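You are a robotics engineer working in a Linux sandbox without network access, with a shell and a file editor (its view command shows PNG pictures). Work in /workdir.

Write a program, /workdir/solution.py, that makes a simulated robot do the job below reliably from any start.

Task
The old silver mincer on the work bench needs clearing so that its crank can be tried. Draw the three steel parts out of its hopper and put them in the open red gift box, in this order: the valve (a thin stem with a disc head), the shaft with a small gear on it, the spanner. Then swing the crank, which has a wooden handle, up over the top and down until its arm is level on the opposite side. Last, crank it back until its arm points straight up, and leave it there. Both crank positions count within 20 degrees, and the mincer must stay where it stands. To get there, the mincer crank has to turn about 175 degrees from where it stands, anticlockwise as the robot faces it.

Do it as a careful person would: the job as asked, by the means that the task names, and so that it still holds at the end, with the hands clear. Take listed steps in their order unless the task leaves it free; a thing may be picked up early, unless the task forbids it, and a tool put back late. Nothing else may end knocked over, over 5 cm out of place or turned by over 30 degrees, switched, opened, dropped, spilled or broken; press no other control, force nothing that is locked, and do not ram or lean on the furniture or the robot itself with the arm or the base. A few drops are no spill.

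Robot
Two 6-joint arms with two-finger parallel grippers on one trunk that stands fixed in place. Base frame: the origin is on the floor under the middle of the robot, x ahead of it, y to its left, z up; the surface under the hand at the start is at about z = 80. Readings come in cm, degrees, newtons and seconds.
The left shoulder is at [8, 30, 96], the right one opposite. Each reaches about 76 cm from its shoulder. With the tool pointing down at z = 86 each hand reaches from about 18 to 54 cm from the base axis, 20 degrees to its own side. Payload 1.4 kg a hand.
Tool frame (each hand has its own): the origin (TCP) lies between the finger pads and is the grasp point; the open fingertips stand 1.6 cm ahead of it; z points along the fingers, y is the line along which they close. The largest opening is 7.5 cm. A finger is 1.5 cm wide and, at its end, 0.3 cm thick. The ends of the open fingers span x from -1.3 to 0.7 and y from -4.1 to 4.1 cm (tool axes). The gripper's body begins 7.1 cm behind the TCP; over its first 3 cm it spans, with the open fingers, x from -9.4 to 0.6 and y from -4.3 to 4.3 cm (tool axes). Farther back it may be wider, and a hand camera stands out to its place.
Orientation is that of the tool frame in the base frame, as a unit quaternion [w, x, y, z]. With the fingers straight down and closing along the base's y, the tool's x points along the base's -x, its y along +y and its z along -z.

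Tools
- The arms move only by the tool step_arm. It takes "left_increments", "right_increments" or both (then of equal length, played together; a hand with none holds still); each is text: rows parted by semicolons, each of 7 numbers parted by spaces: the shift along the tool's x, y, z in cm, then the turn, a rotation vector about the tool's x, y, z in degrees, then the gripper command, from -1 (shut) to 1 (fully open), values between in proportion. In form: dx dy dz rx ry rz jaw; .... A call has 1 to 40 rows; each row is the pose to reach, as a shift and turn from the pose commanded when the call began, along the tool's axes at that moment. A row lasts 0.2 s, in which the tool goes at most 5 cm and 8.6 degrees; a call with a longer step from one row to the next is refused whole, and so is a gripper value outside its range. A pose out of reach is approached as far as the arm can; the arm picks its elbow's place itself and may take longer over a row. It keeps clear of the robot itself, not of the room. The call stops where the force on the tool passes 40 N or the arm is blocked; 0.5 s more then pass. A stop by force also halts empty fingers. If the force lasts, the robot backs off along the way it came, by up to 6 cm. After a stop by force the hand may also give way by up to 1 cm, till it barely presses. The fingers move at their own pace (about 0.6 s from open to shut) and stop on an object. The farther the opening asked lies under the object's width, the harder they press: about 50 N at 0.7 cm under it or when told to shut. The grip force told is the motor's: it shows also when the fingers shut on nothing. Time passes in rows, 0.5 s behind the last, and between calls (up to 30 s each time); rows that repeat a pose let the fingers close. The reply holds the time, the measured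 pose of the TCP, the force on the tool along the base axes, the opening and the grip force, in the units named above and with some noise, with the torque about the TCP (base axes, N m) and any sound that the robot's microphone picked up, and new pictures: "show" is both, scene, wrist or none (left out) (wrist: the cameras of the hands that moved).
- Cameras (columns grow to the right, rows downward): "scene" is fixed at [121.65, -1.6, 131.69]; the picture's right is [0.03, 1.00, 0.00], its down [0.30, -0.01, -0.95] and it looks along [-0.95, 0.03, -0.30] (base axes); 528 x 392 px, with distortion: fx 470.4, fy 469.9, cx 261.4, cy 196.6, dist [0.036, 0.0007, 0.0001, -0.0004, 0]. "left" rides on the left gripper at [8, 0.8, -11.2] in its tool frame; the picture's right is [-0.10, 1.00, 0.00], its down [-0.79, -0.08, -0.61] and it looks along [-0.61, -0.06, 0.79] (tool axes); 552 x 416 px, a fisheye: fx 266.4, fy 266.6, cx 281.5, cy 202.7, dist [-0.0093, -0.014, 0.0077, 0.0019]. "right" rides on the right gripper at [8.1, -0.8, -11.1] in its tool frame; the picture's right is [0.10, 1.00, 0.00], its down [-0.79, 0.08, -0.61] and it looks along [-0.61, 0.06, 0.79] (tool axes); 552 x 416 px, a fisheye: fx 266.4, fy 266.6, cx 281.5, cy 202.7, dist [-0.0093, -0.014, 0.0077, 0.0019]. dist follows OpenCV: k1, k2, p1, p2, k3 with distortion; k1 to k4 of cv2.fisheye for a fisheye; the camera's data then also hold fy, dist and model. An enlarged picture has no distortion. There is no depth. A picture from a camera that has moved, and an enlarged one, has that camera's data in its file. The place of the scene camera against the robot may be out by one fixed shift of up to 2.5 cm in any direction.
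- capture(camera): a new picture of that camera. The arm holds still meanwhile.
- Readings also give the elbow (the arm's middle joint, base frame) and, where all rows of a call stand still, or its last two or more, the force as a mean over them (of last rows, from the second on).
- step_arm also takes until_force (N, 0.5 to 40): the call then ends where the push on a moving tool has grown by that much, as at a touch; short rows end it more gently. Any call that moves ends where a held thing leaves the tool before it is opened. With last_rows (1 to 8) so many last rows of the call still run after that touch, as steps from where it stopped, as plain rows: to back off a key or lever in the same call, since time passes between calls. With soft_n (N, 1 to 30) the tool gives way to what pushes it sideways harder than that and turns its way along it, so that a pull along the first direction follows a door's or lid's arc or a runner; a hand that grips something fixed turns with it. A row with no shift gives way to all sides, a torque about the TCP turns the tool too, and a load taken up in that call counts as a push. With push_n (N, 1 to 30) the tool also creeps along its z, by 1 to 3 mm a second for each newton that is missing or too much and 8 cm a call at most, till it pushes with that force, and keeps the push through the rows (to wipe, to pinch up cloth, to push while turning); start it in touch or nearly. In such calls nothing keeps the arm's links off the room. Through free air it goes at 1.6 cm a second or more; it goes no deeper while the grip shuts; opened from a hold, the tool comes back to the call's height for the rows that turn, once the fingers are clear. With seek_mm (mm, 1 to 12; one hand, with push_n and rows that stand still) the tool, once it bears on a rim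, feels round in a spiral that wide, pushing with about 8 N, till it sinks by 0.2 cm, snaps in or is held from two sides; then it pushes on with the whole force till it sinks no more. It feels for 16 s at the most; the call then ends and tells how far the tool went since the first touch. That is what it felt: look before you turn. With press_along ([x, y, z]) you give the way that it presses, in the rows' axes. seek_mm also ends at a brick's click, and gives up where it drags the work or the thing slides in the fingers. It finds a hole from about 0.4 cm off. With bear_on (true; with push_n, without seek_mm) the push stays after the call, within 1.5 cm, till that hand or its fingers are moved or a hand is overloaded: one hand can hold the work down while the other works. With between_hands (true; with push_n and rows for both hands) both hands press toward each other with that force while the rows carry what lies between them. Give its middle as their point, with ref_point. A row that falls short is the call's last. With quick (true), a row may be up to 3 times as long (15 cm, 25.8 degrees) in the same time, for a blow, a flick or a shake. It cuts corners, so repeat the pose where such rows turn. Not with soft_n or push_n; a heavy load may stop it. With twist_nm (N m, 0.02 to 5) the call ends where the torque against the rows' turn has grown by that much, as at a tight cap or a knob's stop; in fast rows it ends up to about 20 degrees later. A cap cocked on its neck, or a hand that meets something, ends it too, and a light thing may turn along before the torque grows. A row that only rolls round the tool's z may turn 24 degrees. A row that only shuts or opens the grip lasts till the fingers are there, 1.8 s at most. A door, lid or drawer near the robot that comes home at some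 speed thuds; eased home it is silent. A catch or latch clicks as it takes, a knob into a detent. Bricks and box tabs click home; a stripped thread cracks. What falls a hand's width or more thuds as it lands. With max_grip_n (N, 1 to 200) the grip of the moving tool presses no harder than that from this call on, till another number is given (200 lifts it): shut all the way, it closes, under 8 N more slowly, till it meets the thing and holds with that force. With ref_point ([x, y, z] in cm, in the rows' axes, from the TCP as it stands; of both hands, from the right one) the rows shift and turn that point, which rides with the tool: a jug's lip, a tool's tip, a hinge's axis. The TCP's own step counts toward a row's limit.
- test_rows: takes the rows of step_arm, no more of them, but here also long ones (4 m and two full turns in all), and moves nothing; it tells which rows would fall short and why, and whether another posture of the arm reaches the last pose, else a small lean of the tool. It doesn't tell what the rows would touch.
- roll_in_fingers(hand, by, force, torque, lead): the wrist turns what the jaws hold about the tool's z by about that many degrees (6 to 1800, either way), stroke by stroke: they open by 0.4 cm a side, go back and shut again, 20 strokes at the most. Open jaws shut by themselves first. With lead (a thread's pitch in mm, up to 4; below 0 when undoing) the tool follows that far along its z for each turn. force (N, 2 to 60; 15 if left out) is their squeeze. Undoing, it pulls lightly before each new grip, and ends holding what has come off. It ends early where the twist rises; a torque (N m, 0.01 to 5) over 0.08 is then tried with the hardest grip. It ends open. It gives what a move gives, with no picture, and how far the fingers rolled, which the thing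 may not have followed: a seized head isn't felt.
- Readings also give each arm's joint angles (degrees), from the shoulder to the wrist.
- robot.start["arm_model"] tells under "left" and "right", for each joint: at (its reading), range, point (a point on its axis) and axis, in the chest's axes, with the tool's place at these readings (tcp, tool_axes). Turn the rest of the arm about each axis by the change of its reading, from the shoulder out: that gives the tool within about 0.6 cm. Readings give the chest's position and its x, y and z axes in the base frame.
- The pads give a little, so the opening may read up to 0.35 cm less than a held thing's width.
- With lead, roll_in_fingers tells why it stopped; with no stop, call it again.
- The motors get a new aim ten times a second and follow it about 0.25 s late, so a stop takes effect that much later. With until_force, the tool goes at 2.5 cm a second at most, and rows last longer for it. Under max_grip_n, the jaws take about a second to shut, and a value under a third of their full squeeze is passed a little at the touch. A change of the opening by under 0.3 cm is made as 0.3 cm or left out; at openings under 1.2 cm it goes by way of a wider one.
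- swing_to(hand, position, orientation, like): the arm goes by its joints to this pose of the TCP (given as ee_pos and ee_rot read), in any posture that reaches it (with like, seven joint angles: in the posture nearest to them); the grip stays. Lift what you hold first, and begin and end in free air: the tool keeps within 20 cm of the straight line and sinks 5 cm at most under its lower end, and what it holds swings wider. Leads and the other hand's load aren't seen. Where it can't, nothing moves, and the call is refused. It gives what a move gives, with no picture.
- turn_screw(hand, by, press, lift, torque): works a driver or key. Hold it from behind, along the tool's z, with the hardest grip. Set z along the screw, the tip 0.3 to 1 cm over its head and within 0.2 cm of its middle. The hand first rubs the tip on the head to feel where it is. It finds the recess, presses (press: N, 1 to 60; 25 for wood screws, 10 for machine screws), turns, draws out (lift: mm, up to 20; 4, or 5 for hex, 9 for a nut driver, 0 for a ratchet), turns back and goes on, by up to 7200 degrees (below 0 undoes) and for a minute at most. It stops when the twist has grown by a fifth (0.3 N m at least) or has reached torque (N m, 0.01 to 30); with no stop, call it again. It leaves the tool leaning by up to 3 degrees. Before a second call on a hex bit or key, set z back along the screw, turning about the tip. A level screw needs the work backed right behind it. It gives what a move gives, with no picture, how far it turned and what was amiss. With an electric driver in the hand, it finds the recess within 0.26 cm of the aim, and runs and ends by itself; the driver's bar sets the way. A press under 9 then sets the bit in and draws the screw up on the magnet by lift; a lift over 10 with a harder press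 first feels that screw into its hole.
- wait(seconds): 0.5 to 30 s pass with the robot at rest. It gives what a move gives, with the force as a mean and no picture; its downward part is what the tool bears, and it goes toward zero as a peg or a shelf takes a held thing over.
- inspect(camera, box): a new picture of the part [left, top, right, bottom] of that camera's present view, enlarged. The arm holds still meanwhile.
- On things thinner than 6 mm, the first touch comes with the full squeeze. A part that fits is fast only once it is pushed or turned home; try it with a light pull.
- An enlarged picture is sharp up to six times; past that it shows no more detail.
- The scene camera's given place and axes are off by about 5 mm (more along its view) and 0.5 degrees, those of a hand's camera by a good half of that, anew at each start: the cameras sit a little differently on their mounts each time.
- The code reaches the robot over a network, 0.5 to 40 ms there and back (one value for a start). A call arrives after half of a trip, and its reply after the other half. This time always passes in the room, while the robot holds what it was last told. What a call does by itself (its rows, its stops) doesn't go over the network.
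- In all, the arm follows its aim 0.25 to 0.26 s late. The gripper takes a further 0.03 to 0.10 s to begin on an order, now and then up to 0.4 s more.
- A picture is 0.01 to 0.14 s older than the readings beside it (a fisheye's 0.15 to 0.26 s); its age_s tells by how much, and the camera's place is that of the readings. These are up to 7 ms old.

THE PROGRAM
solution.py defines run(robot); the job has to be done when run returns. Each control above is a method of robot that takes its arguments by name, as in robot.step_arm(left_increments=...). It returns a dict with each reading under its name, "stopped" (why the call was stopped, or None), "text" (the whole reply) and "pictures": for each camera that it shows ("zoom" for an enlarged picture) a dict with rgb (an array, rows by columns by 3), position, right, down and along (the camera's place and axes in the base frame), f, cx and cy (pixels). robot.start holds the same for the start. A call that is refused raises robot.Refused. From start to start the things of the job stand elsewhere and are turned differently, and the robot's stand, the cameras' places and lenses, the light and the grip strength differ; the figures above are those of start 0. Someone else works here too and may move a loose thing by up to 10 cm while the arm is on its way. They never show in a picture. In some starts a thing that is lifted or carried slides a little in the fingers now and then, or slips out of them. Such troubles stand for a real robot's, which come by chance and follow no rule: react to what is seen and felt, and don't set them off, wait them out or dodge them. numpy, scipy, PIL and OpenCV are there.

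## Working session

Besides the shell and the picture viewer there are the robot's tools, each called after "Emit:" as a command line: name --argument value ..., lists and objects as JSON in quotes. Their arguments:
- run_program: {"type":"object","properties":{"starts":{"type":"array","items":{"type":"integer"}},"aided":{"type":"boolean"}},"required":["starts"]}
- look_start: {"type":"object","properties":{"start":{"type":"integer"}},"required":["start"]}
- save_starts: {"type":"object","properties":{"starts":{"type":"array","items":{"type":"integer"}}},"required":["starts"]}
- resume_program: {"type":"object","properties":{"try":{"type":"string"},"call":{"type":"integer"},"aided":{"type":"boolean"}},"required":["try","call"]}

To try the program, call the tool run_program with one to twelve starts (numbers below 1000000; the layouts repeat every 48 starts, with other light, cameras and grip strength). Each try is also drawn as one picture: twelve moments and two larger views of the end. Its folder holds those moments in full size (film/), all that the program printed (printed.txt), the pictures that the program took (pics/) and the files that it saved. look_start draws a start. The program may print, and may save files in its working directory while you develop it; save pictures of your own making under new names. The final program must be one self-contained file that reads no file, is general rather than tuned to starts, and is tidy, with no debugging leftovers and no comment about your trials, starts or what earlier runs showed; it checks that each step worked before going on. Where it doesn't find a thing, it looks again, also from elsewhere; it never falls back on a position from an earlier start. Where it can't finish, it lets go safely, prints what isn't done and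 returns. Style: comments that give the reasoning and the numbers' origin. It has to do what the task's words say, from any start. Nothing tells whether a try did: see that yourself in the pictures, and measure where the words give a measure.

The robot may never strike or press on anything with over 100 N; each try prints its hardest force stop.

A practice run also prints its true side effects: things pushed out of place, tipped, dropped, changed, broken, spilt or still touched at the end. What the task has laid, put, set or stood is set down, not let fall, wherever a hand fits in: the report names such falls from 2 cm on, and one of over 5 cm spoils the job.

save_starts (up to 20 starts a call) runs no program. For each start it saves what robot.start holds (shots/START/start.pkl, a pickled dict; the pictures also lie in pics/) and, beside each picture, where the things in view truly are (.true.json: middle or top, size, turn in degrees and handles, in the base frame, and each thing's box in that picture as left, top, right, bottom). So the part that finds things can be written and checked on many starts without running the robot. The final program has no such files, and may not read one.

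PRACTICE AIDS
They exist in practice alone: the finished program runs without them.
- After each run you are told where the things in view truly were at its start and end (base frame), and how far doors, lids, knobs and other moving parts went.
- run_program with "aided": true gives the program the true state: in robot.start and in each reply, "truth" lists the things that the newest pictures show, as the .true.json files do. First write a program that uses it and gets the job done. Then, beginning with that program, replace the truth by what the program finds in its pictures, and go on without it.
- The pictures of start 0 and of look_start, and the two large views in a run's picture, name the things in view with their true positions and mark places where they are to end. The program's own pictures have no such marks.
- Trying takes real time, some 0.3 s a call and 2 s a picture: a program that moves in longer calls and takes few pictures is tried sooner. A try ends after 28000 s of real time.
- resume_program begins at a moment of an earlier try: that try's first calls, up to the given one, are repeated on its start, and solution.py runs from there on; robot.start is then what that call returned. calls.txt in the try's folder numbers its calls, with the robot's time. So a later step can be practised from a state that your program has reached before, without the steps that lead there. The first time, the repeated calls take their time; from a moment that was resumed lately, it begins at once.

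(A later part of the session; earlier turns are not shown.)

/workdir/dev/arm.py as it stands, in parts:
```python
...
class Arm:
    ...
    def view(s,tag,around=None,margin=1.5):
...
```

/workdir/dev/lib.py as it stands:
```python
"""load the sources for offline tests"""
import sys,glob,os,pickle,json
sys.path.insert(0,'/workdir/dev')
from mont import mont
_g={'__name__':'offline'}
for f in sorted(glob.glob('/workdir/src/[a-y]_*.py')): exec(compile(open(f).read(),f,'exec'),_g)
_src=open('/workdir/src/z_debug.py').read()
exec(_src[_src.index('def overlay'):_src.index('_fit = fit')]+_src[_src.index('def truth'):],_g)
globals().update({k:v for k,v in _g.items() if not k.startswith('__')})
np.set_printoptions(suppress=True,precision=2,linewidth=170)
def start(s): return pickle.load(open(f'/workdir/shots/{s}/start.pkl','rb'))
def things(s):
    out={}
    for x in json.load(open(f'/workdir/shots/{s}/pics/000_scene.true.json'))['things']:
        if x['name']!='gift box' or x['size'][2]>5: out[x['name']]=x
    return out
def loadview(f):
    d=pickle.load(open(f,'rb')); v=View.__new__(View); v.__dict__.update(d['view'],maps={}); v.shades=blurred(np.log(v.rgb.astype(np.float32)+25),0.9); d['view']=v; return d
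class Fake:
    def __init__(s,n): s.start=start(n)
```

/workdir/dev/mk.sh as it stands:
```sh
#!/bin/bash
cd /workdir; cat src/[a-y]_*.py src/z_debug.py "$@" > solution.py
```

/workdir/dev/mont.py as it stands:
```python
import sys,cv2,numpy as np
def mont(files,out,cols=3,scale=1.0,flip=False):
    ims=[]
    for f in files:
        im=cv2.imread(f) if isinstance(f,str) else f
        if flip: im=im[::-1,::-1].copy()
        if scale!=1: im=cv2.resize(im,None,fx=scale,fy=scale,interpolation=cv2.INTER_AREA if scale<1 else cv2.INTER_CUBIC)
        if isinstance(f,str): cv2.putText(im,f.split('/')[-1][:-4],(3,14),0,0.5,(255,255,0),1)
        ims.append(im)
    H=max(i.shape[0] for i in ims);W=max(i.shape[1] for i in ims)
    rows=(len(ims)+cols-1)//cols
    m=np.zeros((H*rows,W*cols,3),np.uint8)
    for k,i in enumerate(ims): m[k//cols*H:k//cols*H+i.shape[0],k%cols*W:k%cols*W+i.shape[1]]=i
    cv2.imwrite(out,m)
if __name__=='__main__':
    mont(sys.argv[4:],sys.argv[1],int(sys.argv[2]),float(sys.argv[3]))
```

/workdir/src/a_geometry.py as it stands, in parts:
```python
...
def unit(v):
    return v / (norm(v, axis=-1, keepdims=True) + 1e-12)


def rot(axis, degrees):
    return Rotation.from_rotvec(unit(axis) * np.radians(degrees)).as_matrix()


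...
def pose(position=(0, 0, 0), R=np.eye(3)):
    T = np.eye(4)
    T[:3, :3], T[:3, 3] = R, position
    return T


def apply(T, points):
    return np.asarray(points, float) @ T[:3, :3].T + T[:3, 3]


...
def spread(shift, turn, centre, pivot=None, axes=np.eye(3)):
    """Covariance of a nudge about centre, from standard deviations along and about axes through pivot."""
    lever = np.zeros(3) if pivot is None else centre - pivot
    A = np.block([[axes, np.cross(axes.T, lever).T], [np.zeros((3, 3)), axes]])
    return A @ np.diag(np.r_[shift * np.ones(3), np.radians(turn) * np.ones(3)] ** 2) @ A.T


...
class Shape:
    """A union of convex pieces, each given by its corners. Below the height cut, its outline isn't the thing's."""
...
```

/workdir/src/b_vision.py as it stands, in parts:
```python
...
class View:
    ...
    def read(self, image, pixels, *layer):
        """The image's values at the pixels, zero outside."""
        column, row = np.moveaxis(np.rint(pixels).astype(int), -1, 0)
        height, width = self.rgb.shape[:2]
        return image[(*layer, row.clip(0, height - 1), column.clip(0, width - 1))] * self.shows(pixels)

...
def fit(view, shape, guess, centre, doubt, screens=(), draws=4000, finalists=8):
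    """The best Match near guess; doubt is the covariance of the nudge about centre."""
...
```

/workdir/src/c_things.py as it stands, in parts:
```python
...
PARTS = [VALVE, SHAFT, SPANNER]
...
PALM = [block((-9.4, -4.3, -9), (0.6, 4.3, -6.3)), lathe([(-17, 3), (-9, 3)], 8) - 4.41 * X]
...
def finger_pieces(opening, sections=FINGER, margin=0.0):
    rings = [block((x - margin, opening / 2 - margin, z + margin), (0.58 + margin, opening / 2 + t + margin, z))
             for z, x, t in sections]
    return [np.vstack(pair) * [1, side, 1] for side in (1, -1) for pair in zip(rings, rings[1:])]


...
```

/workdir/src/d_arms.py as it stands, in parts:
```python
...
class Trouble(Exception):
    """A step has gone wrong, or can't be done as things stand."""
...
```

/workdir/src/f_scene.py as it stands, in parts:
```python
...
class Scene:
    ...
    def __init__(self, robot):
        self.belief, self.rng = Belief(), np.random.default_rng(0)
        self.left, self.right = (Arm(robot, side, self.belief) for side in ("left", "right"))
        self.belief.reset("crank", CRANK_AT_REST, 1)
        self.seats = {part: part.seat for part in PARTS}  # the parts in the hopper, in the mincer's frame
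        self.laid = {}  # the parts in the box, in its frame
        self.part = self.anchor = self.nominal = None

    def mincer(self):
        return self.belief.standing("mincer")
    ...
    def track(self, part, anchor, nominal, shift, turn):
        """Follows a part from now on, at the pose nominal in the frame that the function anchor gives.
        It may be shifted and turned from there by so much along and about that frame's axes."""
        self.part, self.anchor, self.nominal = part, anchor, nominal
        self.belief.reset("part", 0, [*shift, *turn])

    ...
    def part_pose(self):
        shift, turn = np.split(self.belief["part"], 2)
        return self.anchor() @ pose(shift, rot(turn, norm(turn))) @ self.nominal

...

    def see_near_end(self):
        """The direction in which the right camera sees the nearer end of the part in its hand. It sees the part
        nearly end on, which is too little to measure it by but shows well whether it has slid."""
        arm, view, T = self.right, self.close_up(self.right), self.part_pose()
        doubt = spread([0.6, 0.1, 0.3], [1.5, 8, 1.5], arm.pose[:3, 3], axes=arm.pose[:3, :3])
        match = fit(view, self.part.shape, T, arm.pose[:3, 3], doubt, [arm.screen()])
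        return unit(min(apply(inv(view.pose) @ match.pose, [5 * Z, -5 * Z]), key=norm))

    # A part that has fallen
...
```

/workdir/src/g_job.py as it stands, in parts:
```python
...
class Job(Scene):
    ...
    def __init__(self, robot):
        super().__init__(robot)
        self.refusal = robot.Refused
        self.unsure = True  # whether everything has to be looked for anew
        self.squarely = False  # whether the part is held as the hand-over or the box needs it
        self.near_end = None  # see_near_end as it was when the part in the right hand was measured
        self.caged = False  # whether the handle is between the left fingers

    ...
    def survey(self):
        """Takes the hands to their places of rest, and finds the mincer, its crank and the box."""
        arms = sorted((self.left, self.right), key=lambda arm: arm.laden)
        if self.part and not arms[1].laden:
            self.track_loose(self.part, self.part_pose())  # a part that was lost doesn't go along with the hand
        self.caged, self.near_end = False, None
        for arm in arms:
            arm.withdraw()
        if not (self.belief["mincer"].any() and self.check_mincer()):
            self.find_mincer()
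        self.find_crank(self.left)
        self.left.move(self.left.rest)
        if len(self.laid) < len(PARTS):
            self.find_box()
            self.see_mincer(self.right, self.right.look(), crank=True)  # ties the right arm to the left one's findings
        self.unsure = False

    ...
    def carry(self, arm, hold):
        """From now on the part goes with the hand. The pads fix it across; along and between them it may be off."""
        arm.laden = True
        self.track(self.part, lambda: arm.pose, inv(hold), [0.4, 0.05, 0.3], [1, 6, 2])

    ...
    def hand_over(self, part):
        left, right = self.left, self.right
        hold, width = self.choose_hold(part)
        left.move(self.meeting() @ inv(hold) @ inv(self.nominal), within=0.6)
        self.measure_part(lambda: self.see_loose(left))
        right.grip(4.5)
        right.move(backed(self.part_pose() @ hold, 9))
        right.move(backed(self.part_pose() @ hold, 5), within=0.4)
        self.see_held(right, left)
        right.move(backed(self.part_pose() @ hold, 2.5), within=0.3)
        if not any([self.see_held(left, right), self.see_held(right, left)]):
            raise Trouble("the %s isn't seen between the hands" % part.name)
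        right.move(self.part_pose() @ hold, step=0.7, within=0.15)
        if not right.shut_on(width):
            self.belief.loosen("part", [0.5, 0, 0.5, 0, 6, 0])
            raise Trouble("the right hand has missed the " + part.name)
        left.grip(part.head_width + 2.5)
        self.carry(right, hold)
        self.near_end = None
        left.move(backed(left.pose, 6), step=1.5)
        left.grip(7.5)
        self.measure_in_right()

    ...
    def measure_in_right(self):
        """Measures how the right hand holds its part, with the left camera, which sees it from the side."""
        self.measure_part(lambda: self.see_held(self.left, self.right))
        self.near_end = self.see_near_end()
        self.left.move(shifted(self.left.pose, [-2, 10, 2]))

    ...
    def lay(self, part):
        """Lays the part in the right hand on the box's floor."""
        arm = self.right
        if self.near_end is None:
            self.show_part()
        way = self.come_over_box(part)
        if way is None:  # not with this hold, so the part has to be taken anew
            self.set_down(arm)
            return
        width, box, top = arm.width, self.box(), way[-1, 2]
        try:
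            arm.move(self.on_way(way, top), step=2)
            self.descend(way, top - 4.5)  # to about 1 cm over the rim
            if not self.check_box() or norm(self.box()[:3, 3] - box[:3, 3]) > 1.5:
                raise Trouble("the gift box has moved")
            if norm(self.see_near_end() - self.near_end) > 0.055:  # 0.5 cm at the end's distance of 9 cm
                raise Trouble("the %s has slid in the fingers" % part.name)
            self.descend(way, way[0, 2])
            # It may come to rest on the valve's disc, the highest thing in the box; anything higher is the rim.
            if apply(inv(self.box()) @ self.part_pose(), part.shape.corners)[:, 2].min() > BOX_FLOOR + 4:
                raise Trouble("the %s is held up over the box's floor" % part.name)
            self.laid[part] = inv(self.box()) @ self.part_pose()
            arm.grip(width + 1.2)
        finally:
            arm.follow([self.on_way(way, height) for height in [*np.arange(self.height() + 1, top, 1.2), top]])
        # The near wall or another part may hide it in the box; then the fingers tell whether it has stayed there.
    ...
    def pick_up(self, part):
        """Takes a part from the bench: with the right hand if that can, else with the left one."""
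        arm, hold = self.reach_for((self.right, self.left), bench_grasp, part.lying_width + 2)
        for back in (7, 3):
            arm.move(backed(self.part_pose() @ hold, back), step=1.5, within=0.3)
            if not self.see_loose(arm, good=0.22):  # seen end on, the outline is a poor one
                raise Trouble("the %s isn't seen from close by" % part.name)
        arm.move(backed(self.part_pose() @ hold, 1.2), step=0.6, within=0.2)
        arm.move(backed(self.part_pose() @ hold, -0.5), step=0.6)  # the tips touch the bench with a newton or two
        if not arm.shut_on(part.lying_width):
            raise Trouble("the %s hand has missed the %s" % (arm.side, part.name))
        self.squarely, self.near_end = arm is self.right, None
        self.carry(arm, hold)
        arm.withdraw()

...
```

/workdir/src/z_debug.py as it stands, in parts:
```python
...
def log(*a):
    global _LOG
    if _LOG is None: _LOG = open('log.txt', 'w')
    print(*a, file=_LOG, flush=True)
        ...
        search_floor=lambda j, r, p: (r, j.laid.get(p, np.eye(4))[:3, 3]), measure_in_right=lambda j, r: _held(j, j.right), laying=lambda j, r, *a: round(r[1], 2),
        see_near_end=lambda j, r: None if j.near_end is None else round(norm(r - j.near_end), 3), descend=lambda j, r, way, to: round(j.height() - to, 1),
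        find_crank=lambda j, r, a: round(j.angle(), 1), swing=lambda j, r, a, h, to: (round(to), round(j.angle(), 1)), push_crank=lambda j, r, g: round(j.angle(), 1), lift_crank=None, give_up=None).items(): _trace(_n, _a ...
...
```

View /workdir/dev/m.png

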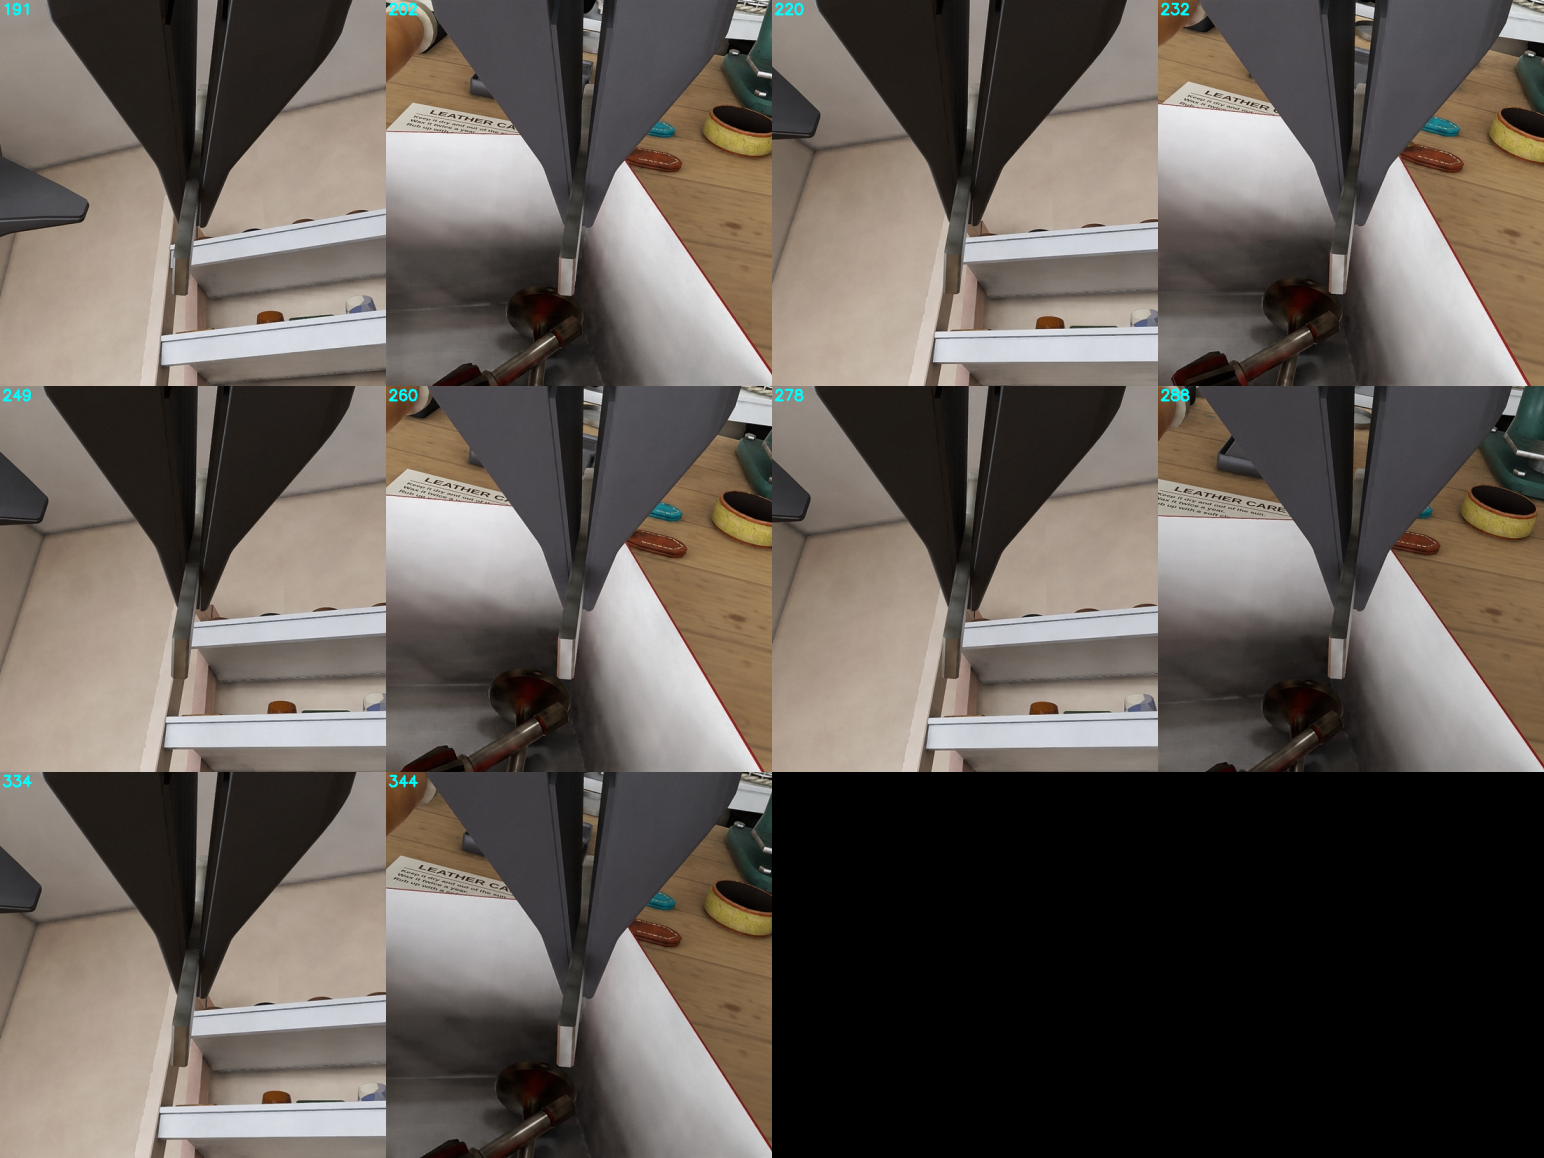

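```bash
cd /workdir; cp solution.py dev/solution_030.py; bash dev/mk.sh
```

```text
(no output)
```

Emit:
run_program --starts '[4821,4847]' --aided true

```text
start 4821: the program ran to its end; ended at 308 s after 226 calls; force stops 0; side effects: none; picture: runs/031_start4821/film.png
truly, at the start (base frame, cm): engine valve middle [73.3, 5.3, 97.8], turned 65.0 degrees; gift box middle [54.3, -17.8, 84.8], turned 21.0 degrees; pinion shaft middle [69.8, 1.8, 98.0], turned 65.0 degrees; old spanner middle [72.0, 5.2, 97.5], turned 65.0 degrees; mincer crank middle [62.6, -6.6, 91.9], turned to -56.8 degrees (shut 0.0, open 360.0); strap drawer middle [65.7, -30.0, 66.9], slid to 0.0 (shut 0.0, open 32.0); tag drawer middle [65.7, 20.5, 66.9], slid to 0.0 (shut 0.0, open 32.0); ribbon bracelet middle [77.5, 29.0, 81.1], turned -90.0 degrees; leather key fob middle [80.0, -25.9, 80.3], turned -90.0 degrees; mincer ornament middle [75.8, 4.9, 87.8], turned 90.0 degrees; sponge middle [80.0, 45.0, 81.6]; corded bracelet middle [80.0, -44.0, 80.8], turned -90.0 degrees; care card middle [78.5, -12.2, 80.1], turned -90.0 degrees
truly, at the end (base frame, cm): engine valve middle [53.6, -19.6, 81.4], turned 64.0 degrees; gift box middle [54.3, -17.8, 84.8], turned 20.0 degrees; pinion shaft middle [54.8, -17.2, 81.5], turned -87.0 degrees; old spanner middle [55.4, -18.6, 81.9], turned -99.0 degrees; mincer crank middle [62.4, 5.7, 102.4], turned to 27.6 degrees (shut 0.0, open 360.0); mincer ornament middle [75.7, 4.8, 87.8], turned 87.0 degrees; ribbon bracelet middle [77.5, 29.0, 81.1], turned -90.0 degrees; mincer ring nut middle [77.2, 4.8, 90.7], turned to 0.0 degrees (shut 0.0, open 120.0); corded bracelet middle [80.0, -44.0, 80.8],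 turned -90.0 degrees; sponge middle [80.0, 45.0, 81.6]; leather key fob middle [80.0, -25.9, 80.3], turned -90.0 degrees; leather strap middle [76.5, -65.0, 80.2], turned -92.0 degrees; tag drawer middle [65.7, 20.5, 66.9], slid to 0.0 (shut 0.0, open 32.0)
truly, parts that move: mincer crank turns from 0 (shut) to 360 (open) degrees: -56.8 at the start, -57.4 to 116.8 on the way, 27.6 at the end; strap drawer slides from 0 (shut) to 320 (open) mm: 0 at the start, 0 to 0 on the way, 0 at the end; tag drawer slides from 0 (shut) to 320 (open) mm: 0 at the start, 0 to 0 on the way, 0 at the end; mincer ring nut turns from 0 (shut) to 120 (open) degrees: 0 at the start, 0 to 0 on the way, 0 at the end; brown fob key ring turns from -120 (shut) to 120 (open) degrees: -0.1 at the start, -0.1 to -0.1 on the way, -0.1 at the end; brown fob rivet slides from 0 (shut) to 3 (open) mm: 0 at the start, 0 to 0 on the way, 0 at the end; teal fob key ring turns from -120 (shut) to 120 (open) degrees: -0.1 at the start, -0.1 to -0.1 on the way, -0.1 at the end; teal fob rivet slides from 0 (shut) to 3 (open) mm: 0 at the start, 0 to 0 on the way, 0 at the end
Done: the three parts are in the gift box, and the crank has been over and stands upright.

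start 4847: the program ran to its end; ended at 338 s after 250 calls; force stops 0; side effects: none; picture: runs/031_start4847/film.png
truly, at the start (base frame, cm): engine valve middle [68.3, 0.3, 97.8], turned 65.0 degrees; gift box middle [56.0, -43.4, 84.8], turned 152.0 degrees; pinion shaft middle [64.8, -3.2, 98.0], turned 65.0 degrees; old spanner middle [67.0, 0.2, 97.5], turned 65.0 degrees; mincer crank middle [57.6, -11.6, 91.9], turned to -56.8 degrees (shut 0.0, open 360.0); strap drawer middle [60.7, -35.0, 66.9], slid to 0.0 (shut 0.0, open 32.0); tag drawer middle [60.7, 15.5, 66.9], slid to 0.0 (shut 0.0, open 32.0); ribbon bracelet middle [72.5, 24.0, 81.1], turned -90.0 degrees; leather key fob middle [75.0, -30.9, 80.3], turned -90.0 degrees; brown fob key ring middle [75.0, -26.8, 80.3], turned to -0.1 degrees (shut -120.0, open 120.0); care card middle [73.5, -17.2, 80.1], turned -90.0 degrees; sponge middle [75.0, 40.0, 81.6]; mincer ornament middle [70.8, -0.1, 87.8], turned 90.0 degrees; corded bracelet middle [75.0, -49.0, 80.8], turned -90.0 degrees; leather key fob middle [81.5, -30.9, 80.3], turned -90.0 degrees; mincer ring nut middle [72.3, 0.1, 90.7], turned to 0.0 degrees (shut 0.0, open 120.0)
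truly, at the end (base frame, cm): engine valve middle [55.9, -41.3, 81.4], turned -80.0 degrees; gift box middle [56.0, -43.4, 84.8], turned 152.0 degrees; pinion shaft middle [55.9, -43.3, 81.5], turned 89.0 degrees; old spanner middle [54.6, -46.8, 80.6], turned 58.0 degrees; mincer crank middle [57.5, 0.5, 102.4], turned to 28.0 degrees (shut 0.0, open 360.0); ribbon bracelet middle [72.5, 24.0, 81.1], turned -90.0 degrees; corded bracelet middle [75.0, -49.0, 80.8], turned -90.0 degrees; sponge middle [75.0, 40.0, 81.6]; mincer ornament middle [70.7, -0.2, 87.8], turned 88.0 degrees; leather key fob middle [75.0, -30.9, 80.3], turned -90.0 degrees; brown fob key ring middle [75.0, -26.8, 80.3], turned to -0.1 degrees (shut -120.0, open 120.0); mincer ring nut middle [72.3, -0.1, 90.7], turned to 0.0 degrees (shut 0.0, open 120.0); strap drawer middle [60.7, -35.0, 66.9], slid to 0.0 (shut 0.0, open 32.0)
truly, parts that move: mincer crank turns from 0 (shut) to 360 (open) degrees: -56.8 at the start, -57.3 to 117.5 on the way, 28 at the end; strap drawer slides from 0 (shut) to 320 (open) mm: 0 at the start, 0 to 0 on the way, 0 at the end; tag drawer slides from 0 (shut) to 320 (open) mm: 0 at the start, 0 to 0 on the way, 0 at the end; brown fob key ring turns from -120 (shut) to 120 (open) degrees: -0.1 at the start, -0.1 to -0.1 on the way, -0.1 at the end; mincer ring nut turns from 0 (shut) to 120 (open) degrees: 0 at the start, 0 to 0 on the way, 0 at the end; brown fob rivet slides from 0 (shut) to 3 (open) mm: 0 at the start, 0 to 0 on the way, 0 at the end; press ram slides from 0 (shut) to 30 (open) mm: 0 at the start, 0 to 0 on the way, 0 at the end; teal fob rivet slides from 0 (shut) to 3 (open) mm: 0 at the start, 0 to 0 on the way, 0 at the end
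Trouble: the spanner has slid in the fingers
Done: the three parts are in the gift box, and the crank has been over and stands upright.
```

```bash
cd /workdir; grep -n "see_near_end" runs/031_start4847/log.txt runs/031_start4821/log.txt | grep -v "> see" | cut -c1-170; python - <<'EOF'
import sys,re,glob; sys.path.insert(0,'dev')
from mont import mont
import cv2
ims=[]
for r in ('031_start4847','031_start4821','028_start3','027_start117'):
    ids=re.findall(r'fit (\d+) see_near_end',open('runs/%s/log.txt'%r).read())[4:]
    for i in ids:
        im=cv2.imread('runs/%s/f%03d.jpg'%(r,int(i))); ims.append(cv2.resize(im[40:480,170:390],None,fx=1.4,fy=1.4))
mont(ims,'dev/m.png',5,1)
EOF
```

```text
runs/031_start4847/log.txt:82:  fit 38 see_near_end q 0.58 n 68 score 27 d [-0.38 -0.15 -0.17] [-1.65  1.73  0.02] chi 4.0 (0.7s)
runs/031_start4847/log.txt:83:NOTE see_near_end None
runs/031_start4847/log.txt:112:  fit 46 see_near_end q 0.62 n 69 score 32 d [0.05 0.09 0.3 ] [ 0.34 -2.86 -0.53] chi 1.9 (0.6s)
runs/031_start4847/log.txt:113:NOTE see_near_end 0.002
runs/031_start4847/log.txt:200:  fit 75 see_near_end q 0.44 n 174 score 48 d [-0.    0.3   0.08] [ 0.91 -0.09 -0.56] chi 5.5 (0.8s)
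runs/031_start4847/log.txt:201:NOTE see_near_end None
runs/031_start4847/log.txt:225:  fit 81 see_near_end q 0.33 n 159 score 27 d [ 0.16  0.11 -0.19] [-0.03 -0.5  -0.51] chi 1.8 (0.8s)
runs/031_start4847/log.txt:226:NOTE see_near_end 0.0
runs/031_start4847/log.txt:312:  fit 110 see_near_end q 0.61 n 82 score 33 d [ 0.01  0.33 -0.71] [-2.15  4.75  2.6 ] chi 10.0 (0.7s)
runs/031_start4847/log.txt:313:NOTE see_near_end None
runs/031_start4847/log.txt:337:  fit 116 see_near_end q 0.53 n 72 score 23 d [ 0.85 -0.66 -0.02] [-7.66 -9.99  0.99] chi 9.4 (0.7s)
runs/031_start4847/log.txt:338:NOTE see_near_end 0.065
runs/031_start4847/log.txt:370:  fit 130 see_near_end q 0.51 n 70 score 21 d [0.23 0.41 0.73] [ 6.92 -4.09 -0.45] chi 7.8 (0.7s)
runs/031_start4847/log.txt:371:NOTE see_near_end None
runs/031_start4847/log.txt:394:  fit 136 see_near_end q 0.54 n 73 score 22 d [ 0.98 -0.66 -0.02] [ -7.88 -12.45   0.93] chi 13.2 (0.7s)
runs/031_start4847/log.txt:395:NOTE see_near_end 0.005
runs/031_start4821/log.txt:84:  fit 38 see_near_end q 0.68 n 63 score 32 d [-0.29 -0.24  0.08] [-0.71  0.04  0.27] chi 1.9 (0.7s)
runs/031_start4821/log.txt:85:NOTE see_near_end None
runs/031_start4821/log.txt:111:  fit 46 see_near_end q 0.60 n 63 score 29 d [ 0.13 -0.02  0.02] [0.21 1.38 0.55] chi 0.3 (0.7s)
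runs/031_start4821/log.txt:112:NOTE see_near_end 0.002
runs/031_start4821/log.txt:199:  fit 75 see_near_end q 0.47 n 163 score 52 d [ 0.1   0.23 -0.18] [ 0.32 -0.16 -0.15] chi 1.6 (0.8s)
runs/031_start4821/log.txt:200:NOTE see_near_end None
runs/031_start4821/log.txt:226:  fit 83 see_near_end q 0.43 n 164 score 45 d [ 0.17  0.05 -0.19] [-0.13 -0.44  0.4 ] chi 1.4 (0.8s)
runs/031_start4821/log.txt:227:NOTE see_near_end 0.002
runs/031_start4821/log.txt:313:  fit 112 see_near_end q 0.54 n 65 score 22 d [0.14 0.32 0.54] [ 5.88 -3.47  1.96] chi 7.1 (0.7s)
runs/031_start4821/log.txt:314:NOTE see_near_end None
runs/031_start4821/log.txt:340:  fit 120 see_near_end q 0.55 n 72 score 25 d [ 0.9  -0.02 -0.1 ] [  0.05 -10.88   0.78] chi 7.4 (0.7s)
runs/031_start4821/log.txt:341:NOTE see_near_end 0.003
```

View /workdir/dev/m.png

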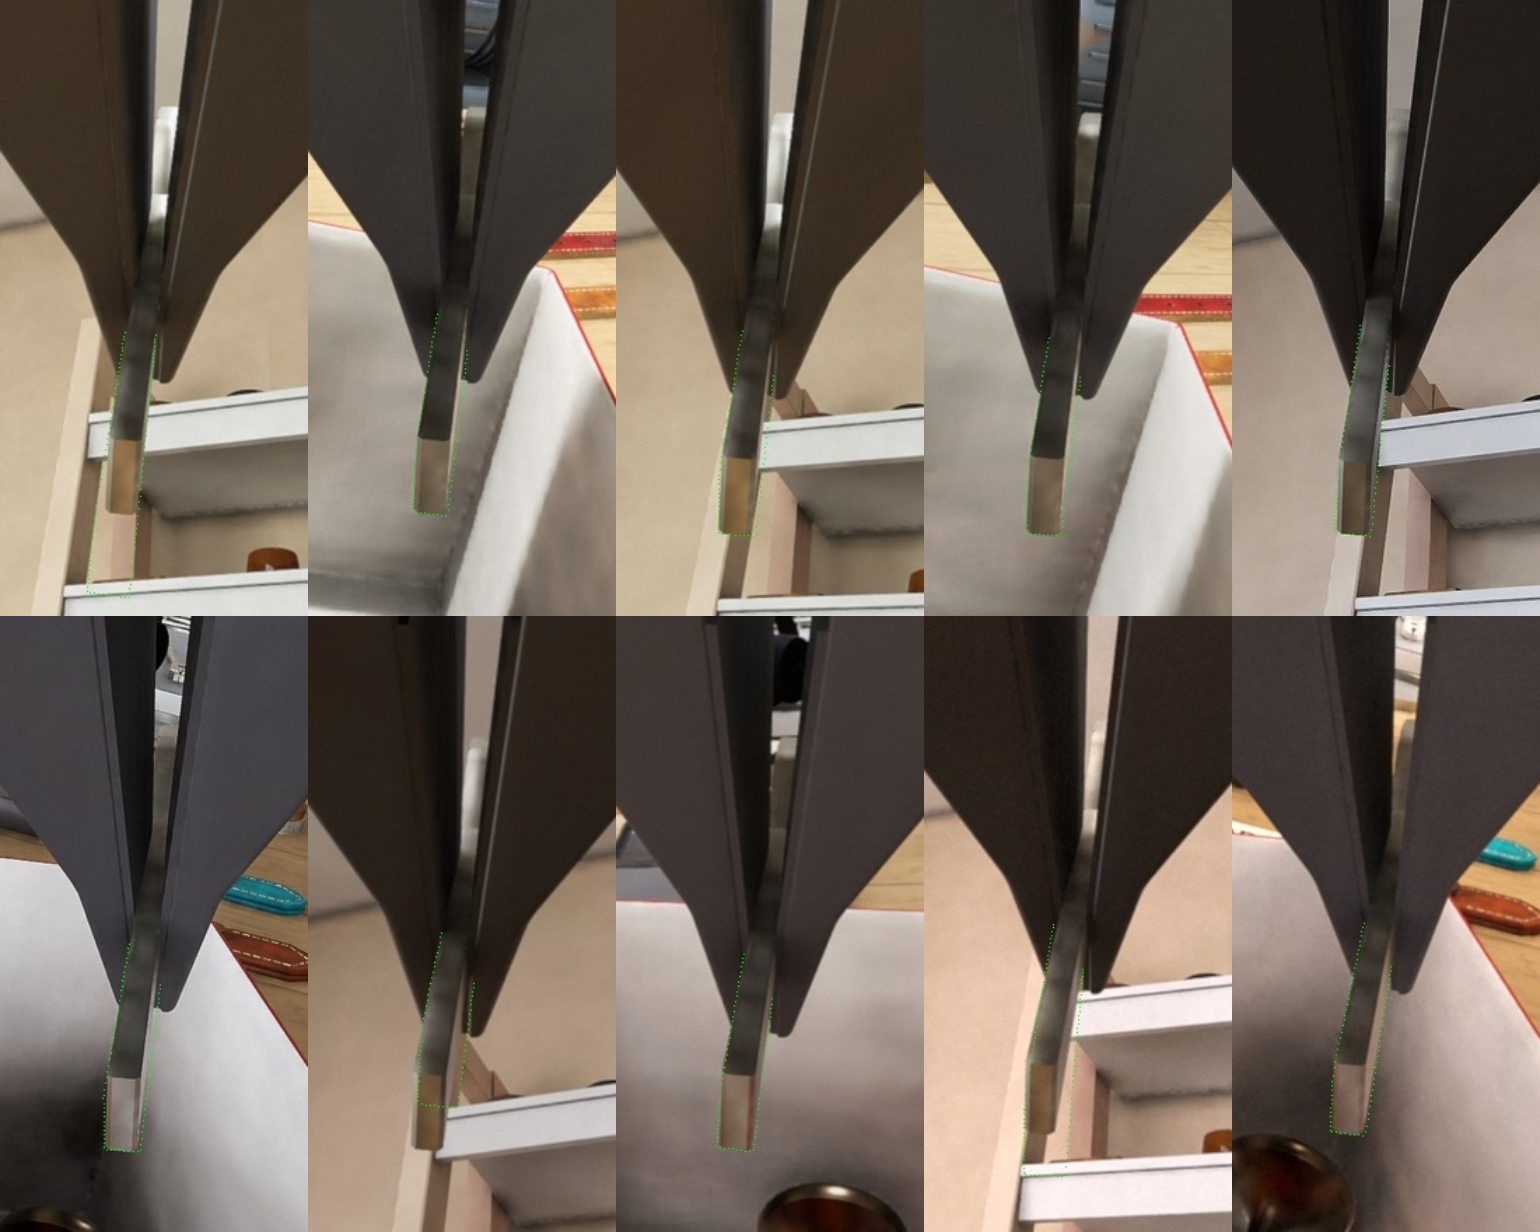

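```bash
cd /workdir; cat > dev/n1.py <<'EOF'
from lib import *
import lib,re
P={p.name:p for p in PARTS}
def load(f):
    d=loadview(f); v=d['view']; part=P[d['job']['part']]; s=d['state'][-6:]
    anchor,nom=d['track']; T=anchor@pose(s[:3],rot(s[3:],norm(s[3:])))@nom
    return v,part,T,d['hand'],d['width']
def near(v,T): return unit(min(apply(inv(v.pose)@T,[5*Z,-5*Z]),key=norm))
out=[]
for run in sorted(sum([glob.glob('/workdir/runs/%s_*'%r) for r in ('024','025','027','028','031')],[])):
    L=open(run+'/log.txt').read()
    ids=re.findall(r'fit (\d+) see_near_end.*\nNOTE see_near_end (\S+)',L)
    for (a,na),(b,nb) in zip(ids,ids[1:]):
        if na=='None' and nb!='None': out.append((run,int(a)-1,int(b)-1,float(nb)))
if __name__=='__main__':
  for run,a,b,nb in out:
    row=[]
    for i in (a,b):
        v,part,T,H,w=load('%s/v%03d.pkl'%(run,i))
        scr=[(Shape(finger_pieces(w,margin=0.12)+PALM),H)]
        m=fit(v,part.shape,T,H[:3,3],spread([0.6,0.1,0.3],[1.5,8,1.5],H[:3,3],axes=H[:3,:3]),scr)
        row.append(norm(near(v,m.pose)-near(v,T)))
    print(run[-13:],part.name,a,b,'pair %.3f  ref-pred %.3f  box-pred %.3f'%(nb,*row), '<<<' if max(nb,*row)>0.03 else '',flush=True)
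EOF
cd dev; python n1.py > n1.txt; wc -l n1.txt; grep '<<<' n1.txt; python - <<'EOF'
import numpy as np
for p in ('valve','shaft','spanner'):
    a=np.array([[float(l.split()[k]) for k in (5,7,9)] for l in open('/workdir/dev/n1.txt') if p in l]); print(p,len(a),np.percentile(a,[50,90],axis=0).round(3).tolist())
EOF
```

```text
0 n1.txtTraceback (most recent call last):
  File "/workdir/dev/n1.py", line 19, in <module>
    v,part,T,H,w=load('%s/v%03d.pkl'%(run,i))
                 ~~~~^^^^^^^^^^^^^^^^^^^^^^^^
  File "/workdir/dev/n1.py", line 6, in load
    anchor,nom=d['track']; T=anchor@pose(s[:3],rot(s[3:],norm(s[3:])))@nom
               ~^^^^^^^^^
KeyError: 'track'
Traceback (most recent call last):
  File "<stdin>", line 3, in <module>
IndexError: index -1 is out of bounds for axis 0 with size 0
```

```bash
cd /workdir/dev; sed -i "s/('024','025','027','028','031')/('026','027','028','029','031')/" n1.py; python n1.py > n1.txt; wc -l n1.txt; grep '<<<' n1.txt; python - <<'EOF'
import numpy as np
for p in ('valve','shaft','spanner'):
    a=np.array([[float(l.split()[k]) for k in (5,7,9)] for l in open('/workdir/dev/n1.txt') if p in l]); print(p,len(a),np.percentile(a,[50,90],axis=0).round(3).tolist())
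EOF
grep -h "NOTE see_near_end 0" ../runs/02[2-5]_*/log.txt | awk '{print $3}' | sort -n | tail -14 | tr '\n' ' '; grep -h "NOTE see_near_end 0" ../runs/02[2-5]_*/log.txt | wc -l
```

```text
65 n1.txt
s/026_start55 shaft 88 94 pair 0.002  ref-pred 0.032  box-pred 0.014 <<<
ns/026_start7 shaft 75 81 pair 0.007  ref-pred 0.053  box-pred 0.044 <<<
/027_start110 shaft 74 80 pair 0.003  ref-pred 0.036  box-pred 0.015 <<<
/027_start117 shaft 74 82 pair 0.002  ref-pred 0.040  box-pred 0.011 <<<
/027_start117 spanner 111 119 pair 0.031  ref-pred 0.020  box-pred 0.014 <<<
/027_start120 shaft 74 82 pair 0.016  ref-pred 0.037  box-pred 0.035 <<<
/027_start125 shaft 72 78 pair 0.003  ref-pred 0.071  box-pred 0.077 <<<
s/027_start23 spanner 114 122 pair 0.031  ref-pred 0.006  box-pred 0.039 <<<
s/027_start55 valve 37 43 pair 0.017  ref-pred 0.026  box-pred 0.032 <<<
s/027_start55 spanner 107 113 pair 0.025  ref-pred 0.040  box-pred 0.021 <<<
s/028_start23 spanner 141 149 pair 0.031  ref-pred 0.012  box-pred 0.044 <<<
ns/028_start3 valve 37 45 pair 0.000  ref-pred 0.035  box-pred 0.020 <<<
ns/028_start3 spanner 115 126 pair 0.050  ref-pred 0.062  box-pred 0.004 <<<
s/028_start45 shaft 72 82 pair 0.001  ref-pred 0.050  box-pred 0.016 <<<
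s/028_start45 spanner 111 119 pair 0.020  ref-pred 0.021  box-pred 0.031 <<<
ns/029_start5 shaft 96 102 pair 0.021  ref-pred 0.026  box-pred 0.031 <<<
031_start4847 spanner 109 115 pair 0.065  ref-pred 0.053  box-pred 0.009 <<<
valve 23 [[0.002, 0.016, 0.013], [0.005, 0.026, 0.021]]
shaft 22 [[0.002, 0.026, 0.014], [0.007, 0.049, 0.035]]
spanner 20 [[0.013, 0.016, 0.014], [0.033, 0.041, 0.032]]
0.011 0.011 0.013 0.017 0.023 0.026 0.026 0.029 0.035 0.037 0.05 0.052 0.101 0.111 77
```

```bash
cd /workdir; python - <<'EOF'
def sub(p,a,b):
    s=open(p).read(); assert s.count(a)==1,(p,a,s.count(a)); open(p,'w').write(s.replace(a,b))
f='src/f_scene.py'; g='src/g_job.py'
sub(f,'''    def see_near_end(self):
        """The direction in which the right camera sees the nearer end of the part in its hand. It sees the part
        nearly end on, which is too little to measure it by but shows well whether it has slid."""
''','''    def seems_slid(self):
        """Whether the right camera sees the nearer end of the part in its hand away from its place. It sees the
        part nearly end on, which is too little to measure it by. So the left camera has to settle each alarm,
        and the same sight raises no second one."""
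''')
sub(f,'''        return unit(min(apply(inv(view.pose) @ match.pose, [5 * Z, -5 * Z]), key=norm))
''','''        due, seen = (unit(min(apply(inv(view.pose) @ each, [5 * Z, -5 * Z]), key=norm)) for each in (T, match.pose))
        off = min(norm(seen - end) for end in [due, *self.ends_seen])
        self.ends_seen.append(seen)
        return off > 0.055  # 0.5 cm at the end's distance of 9 cm
''')
sub(f,'''        self.part = self.anchor = self.nominal = None
''','''        self.part = self.anchor = self.nominal = None
        self.ends_seen = []  # the directions in which the right camera has seen the tracked part's nearer end
''')
sub(f,'''        self.part, self.anchor, self.nominal = part, anchor, nominal
''','''        self.part, self.anchor, self.nominal, self.ends_seen = part, anchor, nominal, []
''')
sub(g,'''        self.near_end = None  # see_near_end as it was when the part in the right hand was measured
''','''        self.measured = False  # whether the right hand's hold has been measured, with no trouble since
''')
sub(g,"        self.caged, self.near_end = False, None\n","        self.caged = self.measured = False\n")
sub(g,"        arm.laden = True\n        self.track(self.part, lambda: arm.pose","        arm.laden, self.measured = True, False\n        self.track(self.part, lambda: arm.pose")
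sub(g,"        self.carry(right, hold)\n        self.near_end = None\n","        self.carry(right, hold)\n")
sub(g,"        self.near_end = self.see_near_end()\n","        self.measured = True\n")
sub(g,"        if self.near_end is None:\n","        if not self.measured:\n")
sub(g,'''            if norm(self.see_near_end() - self.near_end) > 0.055:  # 0.5 cm at the end's distance of 9 cm
                raise Trouble("the %s has slid in the fingers" % part.name)
''','''            if self.seems_slid():
                raise Trouble("the %s may have slid in the fingers" % part.name)
''')
sub(g,"        self.squarely, self.near_end = arm is self.right, None\n","        self.squarely = arm is self.right\n")
sub('src/z_debug.py',"see_near_end=lambda j, r: None if j.near_end is None else round(norm(r - j.near_end), 3)","seems_slid=lambda j, r: (round(norm(j.ends_seen[-1] - unit(min(apply(inv(j.right.pose @ j.right.mount @ j.right.lens.pose) @ j.part_pose(), [5 * Z, -5 * Z]), key=norm))), 3), r)")
sub('dev/sm.py','see_near_end','seems_slid')
EOF
grep -n "near_end" src/*.py; cat runs/030_start4821/pics/202_zoom.json; echo; cat runs/030_start4821/pics/201_right.json
```

```text
{"position": [42.78, -20.91, 99.23], "right": [-0.0829, 0.989, -0.122], "down": [0.4988, 0.1471, 0.8542], "along": [0.8628, 0.01, -0.5055], "f": 735.9, "cx": 288.1, "cy": 316.6, "age_s": 0.171}
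{"position": [42.78, -20.92, 99.24], "right": [-0.0827, 0.989, -0.1219], "down": [0.4986, 0.147, 0.8543], "along": [0.8629, 0.0099, -0.5053], "f": 266.4, "cx": 281.5, "cy": 202.7, "fy": 266.6, "dist": [-0.0093, -0.014, 0.0077, 0.0019], "model": "fisheye", "age_s": 0.175}
```

```bash
cd /workdir && ls && ls dev src && cat dev/final.sh dev/mk.sh && wc -l src/*.py
```

```text
dev
pics
runs
shots
solution.py
src
src_016
start0
dev:
arm.py
ba.py
base.py
build.sh
c1.py
e1.py
e2.py
e3.py
e4.py
e5.py
e6.py
final.sh
fs.py
grid.py
h1.py
h2.py
handerr.pkl
k1.py
lib.py
m.png
m1.png
m2.png
mk.sh
model.py
model2.py
mont.py
n1.py
n1.txt
par.pkl
r1.py
r9.py
rect.py
scenes0.png
scenes1.png
scenes2.png
shift.pkl
show.py
sm.py
solution_011.py
solution_030.py
t1.py
t2.py
t3.py
t4.py
t5.py
t6.py
t7.py
t8.py
tri.py
u1.py
u10.py
u11.py
u12.py
u2.py
u3.py
u4.py
u5.py
u6.py
u7.py
u8.py
u9.py
vis.py
x_draw.py
x_head.py
x_move.py
x_slip.py
x_slip2.py

src:
a_geometry.py
b_vision.py
c_things.py
d_arms.py
e_plan.py
f_scene.py
g_job.py
z_debug.py
#!/bin/bash
cd /workdir; cat src/[a-y]_*.py | sed -e :a -e '/^\n*$/{$d;N;ba' -e '}' > solution.py
#!/bin/bash
cd /workdir; cat src/[a-y]_*.py src/z_debug.py "$@" > solution.py
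  167 src/a_geometry.py
  209 src/b_vision.py
  114 src/c_things.py
  291 src/d_arms.py
  221 src/e_plan.py
  333 src/f_scene.py
  425 src/g_job.py
   83 src/z_debug.py
 1843 total
```

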